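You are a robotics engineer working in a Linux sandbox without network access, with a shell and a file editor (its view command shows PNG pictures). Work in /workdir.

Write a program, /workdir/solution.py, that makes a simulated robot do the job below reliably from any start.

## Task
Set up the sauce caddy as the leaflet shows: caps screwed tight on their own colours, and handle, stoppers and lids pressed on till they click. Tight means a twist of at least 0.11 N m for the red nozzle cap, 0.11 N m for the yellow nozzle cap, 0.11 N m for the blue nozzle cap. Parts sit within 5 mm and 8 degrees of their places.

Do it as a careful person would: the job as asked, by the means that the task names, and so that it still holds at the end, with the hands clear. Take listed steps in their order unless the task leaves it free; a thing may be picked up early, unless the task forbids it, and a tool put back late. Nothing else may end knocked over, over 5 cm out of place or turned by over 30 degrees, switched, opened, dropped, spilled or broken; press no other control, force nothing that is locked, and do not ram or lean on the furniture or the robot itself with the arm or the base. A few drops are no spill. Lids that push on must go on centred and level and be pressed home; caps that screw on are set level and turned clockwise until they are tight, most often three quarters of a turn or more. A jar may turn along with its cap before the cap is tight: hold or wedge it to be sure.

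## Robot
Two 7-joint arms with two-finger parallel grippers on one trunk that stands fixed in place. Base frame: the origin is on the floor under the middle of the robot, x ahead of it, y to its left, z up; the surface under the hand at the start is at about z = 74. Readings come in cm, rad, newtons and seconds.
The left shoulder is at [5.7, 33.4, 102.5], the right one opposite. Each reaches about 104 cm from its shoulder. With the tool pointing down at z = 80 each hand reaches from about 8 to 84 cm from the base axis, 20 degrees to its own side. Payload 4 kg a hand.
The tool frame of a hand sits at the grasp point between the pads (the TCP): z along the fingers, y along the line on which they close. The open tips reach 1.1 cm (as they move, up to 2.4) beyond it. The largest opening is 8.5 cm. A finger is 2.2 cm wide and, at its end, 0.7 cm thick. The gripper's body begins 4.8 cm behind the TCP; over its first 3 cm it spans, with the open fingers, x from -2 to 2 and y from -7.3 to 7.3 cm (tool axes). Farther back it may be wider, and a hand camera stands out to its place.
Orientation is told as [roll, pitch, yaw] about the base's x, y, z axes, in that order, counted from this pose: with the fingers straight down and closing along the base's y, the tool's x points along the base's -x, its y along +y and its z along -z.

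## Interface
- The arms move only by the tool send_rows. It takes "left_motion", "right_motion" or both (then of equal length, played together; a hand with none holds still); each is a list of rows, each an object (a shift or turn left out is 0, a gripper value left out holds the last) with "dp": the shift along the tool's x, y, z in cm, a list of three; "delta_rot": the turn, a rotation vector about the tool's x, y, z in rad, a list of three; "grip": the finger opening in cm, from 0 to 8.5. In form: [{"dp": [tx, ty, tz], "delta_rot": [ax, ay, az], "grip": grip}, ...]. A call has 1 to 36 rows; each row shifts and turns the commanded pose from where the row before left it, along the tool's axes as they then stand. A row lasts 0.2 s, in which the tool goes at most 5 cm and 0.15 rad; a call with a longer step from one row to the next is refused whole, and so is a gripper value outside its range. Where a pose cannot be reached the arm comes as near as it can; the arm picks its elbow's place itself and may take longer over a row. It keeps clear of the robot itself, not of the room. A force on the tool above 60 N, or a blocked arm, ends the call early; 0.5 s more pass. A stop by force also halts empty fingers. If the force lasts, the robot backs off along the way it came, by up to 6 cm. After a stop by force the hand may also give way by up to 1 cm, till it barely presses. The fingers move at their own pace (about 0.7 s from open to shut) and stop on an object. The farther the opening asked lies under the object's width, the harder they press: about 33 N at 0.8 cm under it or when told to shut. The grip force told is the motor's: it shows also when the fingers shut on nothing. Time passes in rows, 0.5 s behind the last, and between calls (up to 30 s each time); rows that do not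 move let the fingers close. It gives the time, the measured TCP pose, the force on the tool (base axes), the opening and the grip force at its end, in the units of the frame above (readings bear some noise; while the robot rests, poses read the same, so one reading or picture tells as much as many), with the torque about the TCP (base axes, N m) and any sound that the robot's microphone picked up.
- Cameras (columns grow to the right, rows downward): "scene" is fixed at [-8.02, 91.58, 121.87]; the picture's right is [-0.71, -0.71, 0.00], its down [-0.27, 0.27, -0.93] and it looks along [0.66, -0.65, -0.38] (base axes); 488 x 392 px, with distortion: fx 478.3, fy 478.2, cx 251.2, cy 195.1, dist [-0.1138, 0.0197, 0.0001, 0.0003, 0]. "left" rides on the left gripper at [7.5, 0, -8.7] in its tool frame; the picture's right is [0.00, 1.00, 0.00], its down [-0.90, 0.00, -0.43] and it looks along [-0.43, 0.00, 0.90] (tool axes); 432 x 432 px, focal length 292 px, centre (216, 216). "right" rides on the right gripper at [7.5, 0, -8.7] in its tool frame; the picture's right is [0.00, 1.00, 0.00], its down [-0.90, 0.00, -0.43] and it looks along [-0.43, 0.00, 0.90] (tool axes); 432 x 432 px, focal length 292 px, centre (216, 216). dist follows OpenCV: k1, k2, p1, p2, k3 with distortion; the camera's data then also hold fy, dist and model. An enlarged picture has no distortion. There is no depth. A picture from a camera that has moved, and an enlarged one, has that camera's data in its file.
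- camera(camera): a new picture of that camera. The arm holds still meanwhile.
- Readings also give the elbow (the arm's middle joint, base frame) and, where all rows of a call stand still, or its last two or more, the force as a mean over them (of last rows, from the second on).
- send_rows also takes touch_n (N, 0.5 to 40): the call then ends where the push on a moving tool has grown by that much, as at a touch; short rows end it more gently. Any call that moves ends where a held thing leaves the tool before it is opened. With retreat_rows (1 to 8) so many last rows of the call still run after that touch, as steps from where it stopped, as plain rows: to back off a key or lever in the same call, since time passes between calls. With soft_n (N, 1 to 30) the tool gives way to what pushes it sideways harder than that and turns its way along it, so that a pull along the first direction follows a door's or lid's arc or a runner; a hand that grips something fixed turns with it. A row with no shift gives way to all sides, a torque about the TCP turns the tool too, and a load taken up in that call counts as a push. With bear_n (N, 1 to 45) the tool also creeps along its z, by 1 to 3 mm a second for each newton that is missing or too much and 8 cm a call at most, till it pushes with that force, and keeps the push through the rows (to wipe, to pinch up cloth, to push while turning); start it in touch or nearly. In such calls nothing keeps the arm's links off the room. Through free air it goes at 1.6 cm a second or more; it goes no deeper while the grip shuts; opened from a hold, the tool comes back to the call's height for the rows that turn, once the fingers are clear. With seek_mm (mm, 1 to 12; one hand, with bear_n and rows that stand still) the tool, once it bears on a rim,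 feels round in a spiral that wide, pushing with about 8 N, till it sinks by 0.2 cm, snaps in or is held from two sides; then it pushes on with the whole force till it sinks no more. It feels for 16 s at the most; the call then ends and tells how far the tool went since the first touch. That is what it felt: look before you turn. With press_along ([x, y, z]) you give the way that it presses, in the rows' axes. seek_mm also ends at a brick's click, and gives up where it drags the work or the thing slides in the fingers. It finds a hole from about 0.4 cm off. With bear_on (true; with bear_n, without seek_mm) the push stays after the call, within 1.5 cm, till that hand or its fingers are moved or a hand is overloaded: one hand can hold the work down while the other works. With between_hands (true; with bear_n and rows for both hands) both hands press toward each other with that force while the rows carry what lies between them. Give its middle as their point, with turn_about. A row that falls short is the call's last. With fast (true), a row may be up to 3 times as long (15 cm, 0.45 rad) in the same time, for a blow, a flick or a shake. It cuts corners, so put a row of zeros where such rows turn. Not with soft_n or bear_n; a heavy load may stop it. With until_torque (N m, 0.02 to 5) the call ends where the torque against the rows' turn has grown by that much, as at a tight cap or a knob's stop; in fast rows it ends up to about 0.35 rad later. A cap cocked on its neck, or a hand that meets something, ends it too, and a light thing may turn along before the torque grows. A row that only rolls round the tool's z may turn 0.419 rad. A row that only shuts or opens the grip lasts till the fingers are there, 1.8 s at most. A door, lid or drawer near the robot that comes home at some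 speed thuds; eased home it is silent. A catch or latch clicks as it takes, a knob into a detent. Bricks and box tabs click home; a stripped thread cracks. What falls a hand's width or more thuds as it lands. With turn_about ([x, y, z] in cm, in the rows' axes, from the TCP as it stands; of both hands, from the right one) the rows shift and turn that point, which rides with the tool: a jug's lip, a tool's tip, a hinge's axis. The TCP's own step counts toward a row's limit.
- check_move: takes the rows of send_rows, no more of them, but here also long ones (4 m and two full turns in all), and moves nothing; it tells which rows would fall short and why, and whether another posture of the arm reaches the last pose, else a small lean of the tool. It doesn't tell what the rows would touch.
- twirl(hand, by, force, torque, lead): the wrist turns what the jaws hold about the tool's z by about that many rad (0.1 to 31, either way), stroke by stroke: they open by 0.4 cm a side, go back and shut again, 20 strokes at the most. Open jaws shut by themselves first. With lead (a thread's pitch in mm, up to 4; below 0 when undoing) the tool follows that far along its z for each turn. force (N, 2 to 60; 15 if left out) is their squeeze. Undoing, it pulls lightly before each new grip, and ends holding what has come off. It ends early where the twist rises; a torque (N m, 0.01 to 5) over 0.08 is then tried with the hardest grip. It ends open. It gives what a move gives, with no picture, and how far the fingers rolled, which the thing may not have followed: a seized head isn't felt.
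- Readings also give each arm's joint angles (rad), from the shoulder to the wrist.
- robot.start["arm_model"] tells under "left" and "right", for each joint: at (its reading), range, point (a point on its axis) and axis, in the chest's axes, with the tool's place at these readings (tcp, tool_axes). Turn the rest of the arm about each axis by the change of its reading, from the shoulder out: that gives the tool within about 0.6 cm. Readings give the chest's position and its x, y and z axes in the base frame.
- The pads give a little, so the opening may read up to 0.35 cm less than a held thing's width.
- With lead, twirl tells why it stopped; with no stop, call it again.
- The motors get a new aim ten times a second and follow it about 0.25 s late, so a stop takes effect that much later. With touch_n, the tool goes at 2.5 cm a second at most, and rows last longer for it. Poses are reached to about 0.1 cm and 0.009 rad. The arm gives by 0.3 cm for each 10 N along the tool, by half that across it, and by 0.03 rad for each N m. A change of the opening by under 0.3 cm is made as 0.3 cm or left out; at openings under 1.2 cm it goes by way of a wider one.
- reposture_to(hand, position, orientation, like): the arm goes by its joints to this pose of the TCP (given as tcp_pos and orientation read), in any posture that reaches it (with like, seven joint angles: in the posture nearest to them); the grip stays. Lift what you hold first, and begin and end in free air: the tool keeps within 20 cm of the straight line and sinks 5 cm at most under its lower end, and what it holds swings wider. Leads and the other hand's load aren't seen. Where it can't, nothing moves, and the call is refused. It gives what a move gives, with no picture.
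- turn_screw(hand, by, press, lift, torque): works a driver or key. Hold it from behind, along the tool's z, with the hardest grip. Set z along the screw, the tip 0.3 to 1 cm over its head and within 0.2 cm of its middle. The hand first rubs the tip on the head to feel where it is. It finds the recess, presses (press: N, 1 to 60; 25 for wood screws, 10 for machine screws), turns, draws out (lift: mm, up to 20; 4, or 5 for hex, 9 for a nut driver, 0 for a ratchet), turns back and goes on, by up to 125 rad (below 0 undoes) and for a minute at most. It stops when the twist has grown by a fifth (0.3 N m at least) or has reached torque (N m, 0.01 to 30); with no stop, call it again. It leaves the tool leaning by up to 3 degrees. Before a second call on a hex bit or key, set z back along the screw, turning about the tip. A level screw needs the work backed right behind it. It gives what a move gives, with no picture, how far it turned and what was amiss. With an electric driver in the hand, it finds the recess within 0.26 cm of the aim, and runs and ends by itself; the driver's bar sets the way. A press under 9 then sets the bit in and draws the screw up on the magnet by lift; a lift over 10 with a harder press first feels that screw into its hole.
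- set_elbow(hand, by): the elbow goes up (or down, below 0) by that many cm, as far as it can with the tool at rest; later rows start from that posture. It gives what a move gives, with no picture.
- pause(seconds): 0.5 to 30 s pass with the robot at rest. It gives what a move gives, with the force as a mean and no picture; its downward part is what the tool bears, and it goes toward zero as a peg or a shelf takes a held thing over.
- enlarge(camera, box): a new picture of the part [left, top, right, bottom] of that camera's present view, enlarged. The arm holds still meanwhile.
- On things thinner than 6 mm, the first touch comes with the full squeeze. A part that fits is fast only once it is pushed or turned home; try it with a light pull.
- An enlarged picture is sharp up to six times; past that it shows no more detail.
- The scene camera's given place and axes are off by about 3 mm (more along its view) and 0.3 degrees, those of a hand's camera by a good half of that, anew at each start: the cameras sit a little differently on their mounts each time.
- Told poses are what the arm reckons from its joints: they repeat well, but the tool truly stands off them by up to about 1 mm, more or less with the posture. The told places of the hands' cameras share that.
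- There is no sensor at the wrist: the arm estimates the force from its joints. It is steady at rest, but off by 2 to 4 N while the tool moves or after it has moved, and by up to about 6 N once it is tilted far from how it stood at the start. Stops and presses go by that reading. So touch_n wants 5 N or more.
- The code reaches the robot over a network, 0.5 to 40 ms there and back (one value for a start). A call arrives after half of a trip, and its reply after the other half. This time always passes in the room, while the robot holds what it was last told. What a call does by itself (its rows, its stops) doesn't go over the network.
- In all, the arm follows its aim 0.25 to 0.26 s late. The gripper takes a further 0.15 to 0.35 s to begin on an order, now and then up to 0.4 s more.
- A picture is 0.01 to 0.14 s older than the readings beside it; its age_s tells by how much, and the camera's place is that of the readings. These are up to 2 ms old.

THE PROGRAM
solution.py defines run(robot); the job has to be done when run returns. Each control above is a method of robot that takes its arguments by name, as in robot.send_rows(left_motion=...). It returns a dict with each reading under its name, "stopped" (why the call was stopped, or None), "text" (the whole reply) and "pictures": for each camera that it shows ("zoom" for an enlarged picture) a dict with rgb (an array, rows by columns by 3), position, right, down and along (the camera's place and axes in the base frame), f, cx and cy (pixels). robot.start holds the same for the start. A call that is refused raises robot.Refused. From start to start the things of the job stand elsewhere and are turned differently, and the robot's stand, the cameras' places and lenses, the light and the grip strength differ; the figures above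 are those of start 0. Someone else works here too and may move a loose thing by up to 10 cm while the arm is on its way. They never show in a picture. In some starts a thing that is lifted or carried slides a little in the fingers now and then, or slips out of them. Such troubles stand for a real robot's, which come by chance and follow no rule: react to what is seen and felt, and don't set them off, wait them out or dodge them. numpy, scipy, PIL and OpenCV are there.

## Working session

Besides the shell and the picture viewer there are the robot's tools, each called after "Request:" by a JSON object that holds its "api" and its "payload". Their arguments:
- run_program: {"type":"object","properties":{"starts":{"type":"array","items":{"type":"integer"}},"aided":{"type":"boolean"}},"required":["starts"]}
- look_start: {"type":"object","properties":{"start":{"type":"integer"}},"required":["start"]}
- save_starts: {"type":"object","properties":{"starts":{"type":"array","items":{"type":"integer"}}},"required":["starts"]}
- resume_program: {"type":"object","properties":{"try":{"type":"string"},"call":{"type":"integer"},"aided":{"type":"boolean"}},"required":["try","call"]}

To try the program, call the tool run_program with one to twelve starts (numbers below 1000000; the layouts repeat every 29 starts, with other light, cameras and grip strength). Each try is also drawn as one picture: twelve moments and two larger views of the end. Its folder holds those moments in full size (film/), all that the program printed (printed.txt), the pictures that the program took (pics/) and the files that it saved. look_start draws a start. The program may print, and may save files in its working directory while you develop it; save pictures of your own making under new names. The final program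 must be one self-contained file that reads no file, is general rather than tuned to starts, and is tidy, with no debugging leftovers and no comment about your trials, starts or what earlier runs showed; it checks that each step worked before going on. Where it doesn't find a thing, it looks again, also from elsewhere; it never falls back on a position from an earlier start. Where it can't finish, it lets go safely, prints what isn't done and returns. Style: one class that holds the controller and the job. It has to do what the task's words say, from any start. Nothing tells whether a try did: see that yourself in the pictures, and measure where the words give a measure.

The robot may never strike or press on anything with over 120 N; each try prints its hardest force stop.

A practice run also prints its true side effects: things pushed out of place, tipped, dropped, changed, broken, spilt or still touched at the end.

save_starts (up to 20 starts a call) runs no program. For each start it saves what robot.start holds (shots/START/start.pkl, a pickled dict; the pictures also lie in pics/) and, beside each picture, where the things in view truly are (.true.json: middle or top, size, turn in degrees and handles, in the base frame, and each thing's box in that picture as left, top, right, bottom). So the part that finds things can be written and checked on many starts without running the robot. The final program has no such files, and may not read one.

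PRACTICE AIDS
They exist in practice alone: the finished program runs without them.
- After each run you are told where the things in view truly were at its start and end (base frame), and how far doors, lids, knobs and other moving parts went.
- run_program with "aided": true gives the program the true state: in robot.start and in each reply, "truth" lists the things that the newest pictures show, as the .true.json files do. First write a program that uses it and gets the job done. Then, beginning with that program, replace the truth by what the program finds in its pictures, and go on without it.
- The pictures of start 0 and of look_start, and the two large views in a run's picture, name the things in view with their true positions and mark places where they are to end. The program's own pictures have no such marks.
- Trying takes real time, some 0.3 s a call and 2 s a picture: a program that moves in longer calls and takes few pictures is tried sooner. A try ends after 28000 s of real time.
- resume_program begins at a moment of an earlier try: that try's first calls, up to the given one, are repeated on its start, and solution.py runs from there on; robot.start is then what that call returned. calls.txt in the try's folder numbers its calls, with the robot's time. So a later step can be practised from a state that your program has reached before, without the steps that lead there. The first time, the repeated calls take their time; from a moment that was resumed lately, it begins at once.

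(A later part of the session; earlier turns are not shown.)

```bash
cd /workdir && cat > dev/t_click.py <<'E'
import glob,re,sys
for d in sorted(sum([glob.glob(f'/workdir/runs/{a}*') for a in sys.argv[1:]],[])):
    try: L=open(d+'/log.txt').read().split('\n')
    except: continue
    out=[];cur=None
    for l in L:
        m=re.search(r'> press (.*) @',l)
        if m: cur=m[1]; last=None; continue
        if cur and 'send_' in l:
            F=re.search(r'F\[(.*?)\]',l)[1].split(','); b=re.search(r"bear_n': (\d+)",l)
            if 'snap' in l: out.append(f"{cur.split()[-1][:4]}:{b[1] if b else 'X'}({float(F[2]):.0f})"); cur=None
        if cur and 'did not click' in l: out.append(cur+':NONE'); cur=None
    print(d[14:],' '.join(out))
E
python3 dev/t_click.py 021 022 023 024 025 026; grep -h -A16 "> press blue stopper" runs/026_start146/log.txt | cut -c1-200
```

```text
022_start29 hand:30(30)
022_start31 hand:30(31)
022_start32 
022_start34 hand:30(31)
022_start35 hand:30(31)
022_start36 hand:30(30)
022_start38 hand:30(30)
022_start40 hand:30(30)
022_start41 hand:30(30)
022_start44 hand:30(29)
022_start45 hand:30(31)
022_start48 hand:30(31)
023_start58 hand:30(30)
023_start61 hand:30(30) stop:18(18) stop:18(16) lid:18(17) lid:30(30)
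023_start63 hand:30(29) stop:30(29)
023_start67 hand:30(31)
023_start69 hand:30(30) stop:30(30) stop:18(16) stop:30(30) lid:30(29)
023_start73 hand:30(30) stop:18(18) stop:18(16) stop:18(17) lid:18(17)
024_start100 hand:30(31) stop:18(17) stop:18(17) stop:18(18) lid:18(17) lid:18(19)
024_start103 hand:30(31) stop:30(29) stop:18(16) stop:X(-3) lid:18(17) lid:18(18)
024_start104 hand:30(31) stop:18(17) stop:18(16) lid:18(18) lid:18(18)
024_start105 hand:30(30) stop:18(18) stop:18(18) stop:18(18) lid:30(30) lid:18(17)
024_start106 hand:30(30) stop:18(17) stop:30(29) stop:30(30) lid:30(30) lid:18(17)
024_start87 hand:30(30) stop:18(17) stop:30(29) stop:18(16) lid:30(28) lid:30(30)
024_start89 hand:30(30) stop:X(0) stop:18(15) stop:18(18) lid:18(18) lid:18(17)
024_start90 hand:30(30) stop:18(18) stop:30(29) stop:18(17) lid:30(29) lid:18(17)
024_start91 hand:30(31) stop:18(18) stop:30(29) stop:30(29) lid:30(30) lid:30(30)
024_start93 hand:30(30) stop:18(17) stop:30(29) lid:18(18) lid:18(18)
024_start95 hand:30(30) stop:30(29) stop:X(1) stop:30(28) lid:30(31) lid:30(30)
024_start96 hand:30(30) stop:18(16) stop:18(16) stop:30(29) lid:30(30) lid:30(30)
025_start116 hand:30(29) stop:18(16) stop:30(30) stop:18(17) lid:18(17) lid:30(30)
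025_start117 hand:30(29) stop:18(17) stop:30(30) stop:18(17) lid:30(30) lid:30(31)
025_start118 hand:30(30) stop:18(17) stop:18(18) stop:18(17) lid:30(28) lid:30(29)
025_start119 hand:30(30) stop:18(17) stop:18(17) lid:30(30) lid:18(16)
025_start121 hand:30(31) stop:30(29) stop:30(27) stop:18(19) lid:30(29) lid:30(30)
025_start122 hand:30(30) stop:18(15) stop:30(30) stop:30(30) lid:30(29) lid:30(30)
025_start125 hand:30(30) stop:2(4) stop:18(16) stop:30(29) lid:30(30) lid:18(16)
025_start126 hand:30(31) stop:18(16) stop:30(29) stop:30(29) lid:30(30) lid:30(29)
025_start127 hand:30(30) stop:30(30) stop:45(44) stop:18(18) lid:30(29)
025_start128 hand:30(30) stop:30(30) stop:30(28) stop:30(28) lid:30(30)
025_start130 hand:30(29) stop:2(2) stop:X(1) stop:45(3) lid:18(16) lid:30(30)
025_start131 hand:30(30) stop:18(17) stop:30(30) stop:18(17)
026_start146 hand:30(30) stop:30(31) stop:30(30) stop:30(30) lid:18(18) lid:18(18)
026_start147 hand:30(30) stop:30(29) stop:18(16) stop:18(15) lid:30(30) pink lid:NONE
026_start149 hand:30(30) stop:30(29) stop:30(30) stop:30(29) lid:18(17) lid:18(16)
026_start150 hand:30(30) stop:18(17) stop:18(16) lid:30(29) lid:30(30)
026_start152 hand:30(30) stop:30(30) stop:18(18) stop:18(18) lid:30(31) lid:30(30)
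026_start153 hand:30(31) stop:30(29) stop:30(29) lid:18(19) lid:30(30)
026_start154 hand:30(30) stop:2(5) stop:30(30) stop:30(29) lid:30(29)
026_start156 hand:30(30) stop:30(29) stop:30(29) stop:18(17) lid:30(30) lid:30(29)
026_start158 hand:30(31) stop:30(31) stop:30(29) stop:30(30) lid:30(31) lid:18(18)
026_start161 hand:30(30) stop:30(29) stop:18(16) stop:30(29) lid:30(31) lid:30(30)
026_start162 hand:18(17) stop:30(30) stop:30(30) stop:30(31) lid:30(30) lid:30(29)
026_start164 hand:30(31) stop:18(16) stop:18(17) stop:30(29) lid:30(32) lid:18(17)
  > press blue stopper @1921s
    = best_touch {hand=left tool=[58.71 10.28 93.03|t0 y-130] cost=0.61} 1.1s
    #825 send_ l n1  t1231 [51.84 3.40 92.85|t75 y-135] w0.0 F[-3.0, 5.1, -1.0] e122 q3,5,6,7=[0.6, 0.8, 1.3, -2.3] 
    #827 send_ l n8  t1233 [55.30 6.78 98.66|t38 y-133] w0.0 F[-2.6, 3.0, 0.9] e136 q3,5,6,7=[0.4, 0.5, 1.2, -1.8] 
    #829 send_ l n8  t1235 [58.67 10.24 101.00|t0 y-130] w0.0 F[-1.3, -1.4, -0.9] e136 q3,5,6,7=[0.1, -0.1, 1.5, -1.2] 
    #830 camera
    = refit soy bottle True m0.62 [58.63 10.19 75.24|t0 y114] err -0.07,-0.00,0.09 t0/0 
    #832 send_ l n9 {'touch_n': 10} t1239 [58.67 10.19 93.59|t0 y-130] w0.0 F[-0.2, -2.2, -0.9] e134 q3,5,6,7=[0.1, -0.1, 1.3, -1.2] 
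    #834 send_ l n4 {'touch_n': 6} t1240 [58.67 10.17 93.20|t0 y-130] w0.0 F[0.2, -1.7, -0.7] e134 q3,5,6,7=[0.1, -0.1, 1.3, -1.2] stopped in row 3 (left hand): the force on the tool changed by as muc
    #835 send_ l n5 {'bear_n': 18} t1241 [58.73 10.12 93.16|t0 y-130] w0.0 F[-2.2, -1.2, 17.2] e134 q3,5,6,7=[0.1, -0.1, 1.2, -1.2] 
    #836 send_ l n5 {'bear_n': 30} t1243 [58.88 10.04 93.03|t1 y-130] w0.0 F[-3.5, 1.2, 30.3] e134 q3,5,6,7=[0.1, -0.1, 1.2, -1.2] heard: snap
    #837 send_ l n5 {'bear_n': 2} t1244 [58.69 10.14 93.08|t0 y-130] w0.0 F[1.0, 0.2, 2.1] e134 q3,5,6,7=[0.1, -0.1, 1.3, -1.2] 
    #839 send_ l n4  t1246 [58.66 10.18 96.84|t0 y-130] w0.0 F[-0.4, 0.5, -0.6] e135 q3,5,6,7=[0.1, -0.1, 1.4, -1.2] 
STATE shaker after call 839
> persist shaker @1960s
  > bring shaker @1960s
    = next_move {hand=right width=4.56 opening=6.26 tilt=1.57 tool=[61.32 -34.74 77.07|t0 y-76] local=[5.70 0.00 0.79|t90 y0] cost=5.34 goal=None} 6.0s
```

```bash
cd /workdir && for r in 025_start130 024_start89 026_start154; do echo == $r; awk '/> press .* stopper/{f=1} /^STATE/{f=0} f' runs/$r/log.txt | sed 's/q3,5,6,7=\[[^]]*\]//' | grep -v "camera$" | cut -c1-190 | head -$([ $r = 025_start130 ] && echo 45 || echo 15); done
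```

```text
== 025_start130
  > press yellow stopper @1896s
    = best_touch {hand=left tool=[72.18 0.42 93.19|t10 y150] cost=1.98} 0.8s
    #640 send_ l n1  t992 [68.53 -0.91 99.17|t20 y28] w0.0 F[1.0, 1.4, 0.7] e125  
    #642 send_ l n23  t997 [71.02 1.12 101.09|t10 y150] w0.0 F[-0.7, 0.4, -1.0] e123  
    = refit peanut bottle True m0.67 [71.56 0.71 75.25|t0 y59] err -0.03,0.02,0.10 t0/0 
    #645 send_ l n10 {'touch_n': 10} t1001 [72.06 0.33 93.76|t10 y150] w0.0 F[-0.5, 1.7, 0.8] e122  
    #646 send_ l n2  t1002 [72.08 0.46 93.82|t9 y150] w0.0 F[-0.2, 2.2, 1.2] e121  
    #648 send_ l n5 {'touch_n': 6} t1004 [72.17 0.40 93.34|t10 y150] w0.0 F[-1.4, 1.7, 2.7] e122  stopped in row 5 (left hand): the force on the tool changed by as much as was asked; the com
    #649 send_ l n5 {'bear_n': 18} t1005 [72.21 0.37 93.27|t11 y150] w0.0 F[-2.5, 2.9, 16.9] e123  
    #650 send_ l n5 {'bear_n': 30} t1007 [72.36 0.28 93.16|t12 y150] w0.0 F[-4.0, 3.1, 27.8] e123  
    #651 send_ l n5 {'bear_n': 45} t1009 [72.62 0.10 93.25|t13 y150] w0.0 F[-1.0, 1.4, 3.3] e123  stops so far: 1 stopped in row 5 (left hand): the arm was blocked; the commanded pose is now
    #653 send_ l n4  t1010 [72.64 0.12 93.24|t13 y150] w0.0 F[-1.3, 2.0, 9.6] e123  stops so far: 1
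    #654 send_ l n5 {'bear_n': 2} t1012 [72.66 0.21 93.21|t13 y150] w0.0 F[0.3, 1.3, 1.7] e123  heard: snap stops so far: 1
    #656 send_ l n4  t1013 [72.65 0.17 97.26|t13 y150] w0.0 F[-0.6, -0.3, 0.2] e123  stops so far: 1
  > press red stopper @2360s
    = best_touch {hand=left tool=[71.26 6.64 93.20|t10 y180] cost=1.56} 0.9s
    #793 send_ l n1  t1256 [70.86 14.15 96.98|t46 y-92] w0.0 F[-1.2, -2.0, 0.0] e126  stops so far: 1
    #795 send_ l n8  t1258 [70.56 11.93 98.24|t33 y-114] w0.0 F[-0.7, -0.7, -0.6] e129  stops so far: 1
    #797 send_ l n8  t1260 [70.23 9.28 99.71|t17 y-149] w0.0 F[-0.7, -0.2, 0.6] e130  stops so far: 1
    #799 send_ l n8  t1262 [69.90 6.64 101.06|t10 y-180] w0.0 F[1.3, 1.1, 1.4] e128  stops so far: 1
    #801 send_ l n2  t1263 [69.91 6.66 101.09|t10 y-180] w0.0 F[1.3, 1.2, 1.3] e128  stops so far: 1
    = refit chilli bottle True m0.71 [70.57 6.54 75.25|t0 y-162] err -0.03,-0.06,0.10 t0/0 
    #804 send_ l n10 {'touch_n': 10} t1267 [71.16 6.56 93.74|t10 y180] w0.0 F[0.1, -1.9, 0.0] e127  stops so far: 1
    #806 send_ l n4 {'touch_n': 6} t1268 [71.25 6.46 93.33|t10 y180] w0.0 F[-1.0, -1.1, 0.0] e126  stops so far: 1 stopped in row 3 (left hand): the force on the tool changed by as much as w
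    #807 send_ l n5 {'bear_n': 18} t1269 [71.35 6.37 93.21|t10 y180] w0.0 F[-3.1, -1.1, 16.5] e127  stops so far: 1
    #808 send_ l n5 {'bear_n': 30} t1271 [71.50 6.35 93.14|t11 y180] w0.0 F[-4.8, 1.3, 29.7] e127  stops so far: 1
    #809 send_ l n5 {'bear_n': 45} t1273 [71.86 6.23 93.27|t12 y180] w0.0 F[-1.1, -1.0, 1.9] e127  stops so far: 2 stopped in row 5 (left hand): the arm was blocked; the commanded pose is no
    #811 send_ l n4  t1274 [71.81 6.23 93.24|t12 y180] w0.0 F[-1.3, -0.6, 8.5] e128  stops so far: 2
    #812 send_ l n5 {'bear_n': 2} t1276 [71.82 6.25 93.26|t12 y180] w0.0 F[-0.8, -0.7, 2.6] e127  stops so far: 2
    #814 send_ l n4  t1277 [71.79 6.29 97.11|t12 y180] w0.0 F[-0.3, 1.0, 0.6] e128  heard: snap stops so far: 2
  > press blue stopper @2507s
    = best_touch {hand=right tool=[73.37 -5.20 93.19|t10 y-160] cost=2.18} 0.8s
    #846 send_ l n19  t1326 [29.98 53.98 107.97|t0 y92] w2.48 F[0.3, 0.2, -0.6] e145  stops so far: 2
    #847 repos l n0  t1331 [30.00 53.99 107.98|t0 y92] w2.48 F[1.6, -1.3, -1.4] e144  stops so far: 2
    #848 send_ r n1  t1332 [30.00 -54.01 108.04|t0 y-92] w0.0 F[0.4, 1.0, 0.7] e144  stops so far: 2
    #850 send_ r n18  t1337 [72.06 -5.65 101.04|t10 y-160] w0.0 F[-2.7, 1.5, -1.8] e124  stops so far: 2
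    = refit soy bottle True m0.67 [72.84 -5.41 75.25|t0 y-111] err -0.05,-0.01,0.10 t0/0 
    #853 send_ r n9 {'touch_n': 10} t1341 [73.40 -5.29 93.77|t10 y-160] w0.0 F[0.2, 0.5, 0.2] e122  stops so far: 2
    #855 send_ r n4 {'touch_n': 6} t1342 [73.49 -5.08 93.33|t10 y-160] w0.0 F[0.3, -0.4, 1.2] e122  stops so far: 2 stopped in row 4 (right hand): the force on the tool changed by as much as
    #856 send_ r n5 {'bear_n': 18} t1343 [73.60 -5.03 93.17|t11 y-160] w0.0 F[-1.3, -1.0, 15.4] e123  stops so far: 2
    #857 send_ r n5 {'bear_n': 30} t1345 [73.64 -5.02 93.15|t11 y-160] w0.0 F[-3.7, -1.4, 29.6] e123  stops so far: 2
    #858 send_ r n5 {'bear_n': 45} t1347 [73.76 -4.95 93.24|t12 y-160] w0.0 F[-1.5, 0.9, 2.8] e123  heard: snap stops so far: 3 stopped in row 5 (right hand): the arm was blocked; the comman
    #859 send_ r n5 {'bear_n': 2} t1348 [73.74 -4.96 93.26|t12 y-160] w0.0 F[-0.9, 0.7, 1.9] e123  stops so far: 3
    #861 send_ r n4  t1350 [73.80 -4.97 97.09|t12 y-160] w0.0 F[-0.4, 1.2, -1.1] e123  stops so far: 3
== 024_start89
  > press yellow stopper @1588s
    = best_touch {hand=left tool=[63.11 -7.38 93.18|t10 y100] cost=0.84} 1.1s
    #619 send_ l n1  t998 [61.43 -7.39 99.46|t10 y23] w0.0 F[-0.7, 0.2, 1.2] e125  
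    #621 send_ l n19  t1003 [62.90 -6.08 101.12|t10 y100] w0.0 F[-0.1, -0.8, 1.9] e125  
    = refit peanut bottle True m0.63 [62.99 -6.67 75.24|t0 y93] err -0.01,0.04,0.09 t0/0 
    #624 send_ l n10 {'touch_n': 10} t1006 [63.04 -7.15 93.73|t10 y100] w0.0 F[2.6, -2.1, 0.1] e124  
    #625 send_ l n2  t1007 [63.18 -7.16 93.81|t10 y100] w0.0 F[2.1, -3.4, 0.8] e124  
    #626 send_ l n2  t1008 [63.11 -7.29 93.81|t10 y100] w0.0 F[1.1, -2.9, -0.4] e124  
    #627 send_ l n2  t1009 [63.06 -7.10 93.69|t10 y100] w0.0 F[-0.6, -2.7, 0.8] e124  
    #629 send_ l n4 {'touch_n': 6} t1010 [63.11 -7.47 93.35|t10 y100] w0.0 F[0.1, -2.2, 0.4] e124  stopped in row 4 (left hand): the force on the tool changed by as much as was asked; the co
    #630 send_ l n5 {'bear_n': 18} t1012 [63.18 -7.54 93.30|t10 y100] w0.0 F[-1.8, 0.7, 17.2] e124  
    #631 send_ l n5 {'bear_n': 30} t1013 [63.28 -7.68 93.18|t11 y100] w0.0 F[-2.1, 0.8, 29.0] e124  
    #632 send_ l n5 {'bear_n': 45} t1015 [63.47 -7.86 93.28|t11 y100] w0.0 F[1.2, -1.5, 2.9] e124  stops so far: 1 stopped in row 5 (left hand): the arm was blocked; the commanded pose is no
    #634 send_ l n4  t1017 [63.55 -7.90 93.26|t12 y100] w0.0 F[-1.0, -2.1, 10.1] e125  stops so far: 1
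    #635 send_ l n5 {'bear_n': 2} t1018 [63.49 -7.85 93.27|t11 y100] w0.0 F[-0.4, -1.5, 2.7] e124  stops so far: 1
== 026_start154
  > press yellow stopper @1534s
    = best_touch {hand=right tool=[62.82 -8.43 93.03|t0 y-60] cost=1.11} 1.1s
    #647 send_ l n19  t1012 [29.91 54.01 108.07|t0 y92] w2.46 F[-1.4, -0.5, -0.3] e144  
    #648 repos l n0  t1016 [29.98 54.00 107.98|t0 y92] w2.46 F[-1.5, -0.5, 0.0] e144  
    #649 send_ r n1  t1018 [29.98 -53.99 107.98|t0 y-92] w0.0 F[1.3, -1.2, 0.9] e144  
    #651 send_ r n27  t1024 [62.86 -8.40 101.04|t0 y-60] w0.0 F[-0.2, 0.1, 0.6] e128  
    #652 set_e r n0 {'by': np.float64(3.7319399913046323)} t1026 [62.85 -8.39 101.11|t0 y-60] w0.0 F[0.8, 0.1, -0.1] e131  
    = refit peanut bottle True m0.59 [62.92 -8.55 75.24|t0 y-176] err 0.12,-0.16,0.09 t0/0 
    #655 send_ r n10 {'touch_n': 10} t1030 [62.91 -8.61 93.57|t0 y-60] w0.0 F[0.6, -0.1, -0.3] e130  
    #656 send_ r n2  t1031 [62.87 -8.54 93.73|t0 y-60] w0.0 F[-0.1, -0.2, -1.4] e130  
    #657 send_ r n2  t1032 [63.00 -8.55 93.57|t0 y-60] w0.0 F[0.5, 0.3, 0.7] e130  
    #658 send_ r n2  t1033 [62.91 -8.54 93.57|t0 y-60] w0.0 F[1.2, 0.4, 0.6] e130  
    #660 send_ r n4 {'touch_n': 6} t1034 [62.97 -8.46 93.26|t0 y-60] w0.0 F[0.8, 0.2, 0.8] e130  stopped in row 4 (right hand): the force on the tool changed by as much as was asked; the com
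    #661 send_ r n5 {'bear_n': 18} t1036 [63.07 -8.42 93.19|t1 y-60] w0.0 F[-1.2, -1.5, 17.9] e130  
    #662 send_ r n5 {'bear_n': 30} t1037 [63.16 -8.38 93.07|t1 y-60] w0.0 F[-3.4, -1.0, 29.3] e130  
```

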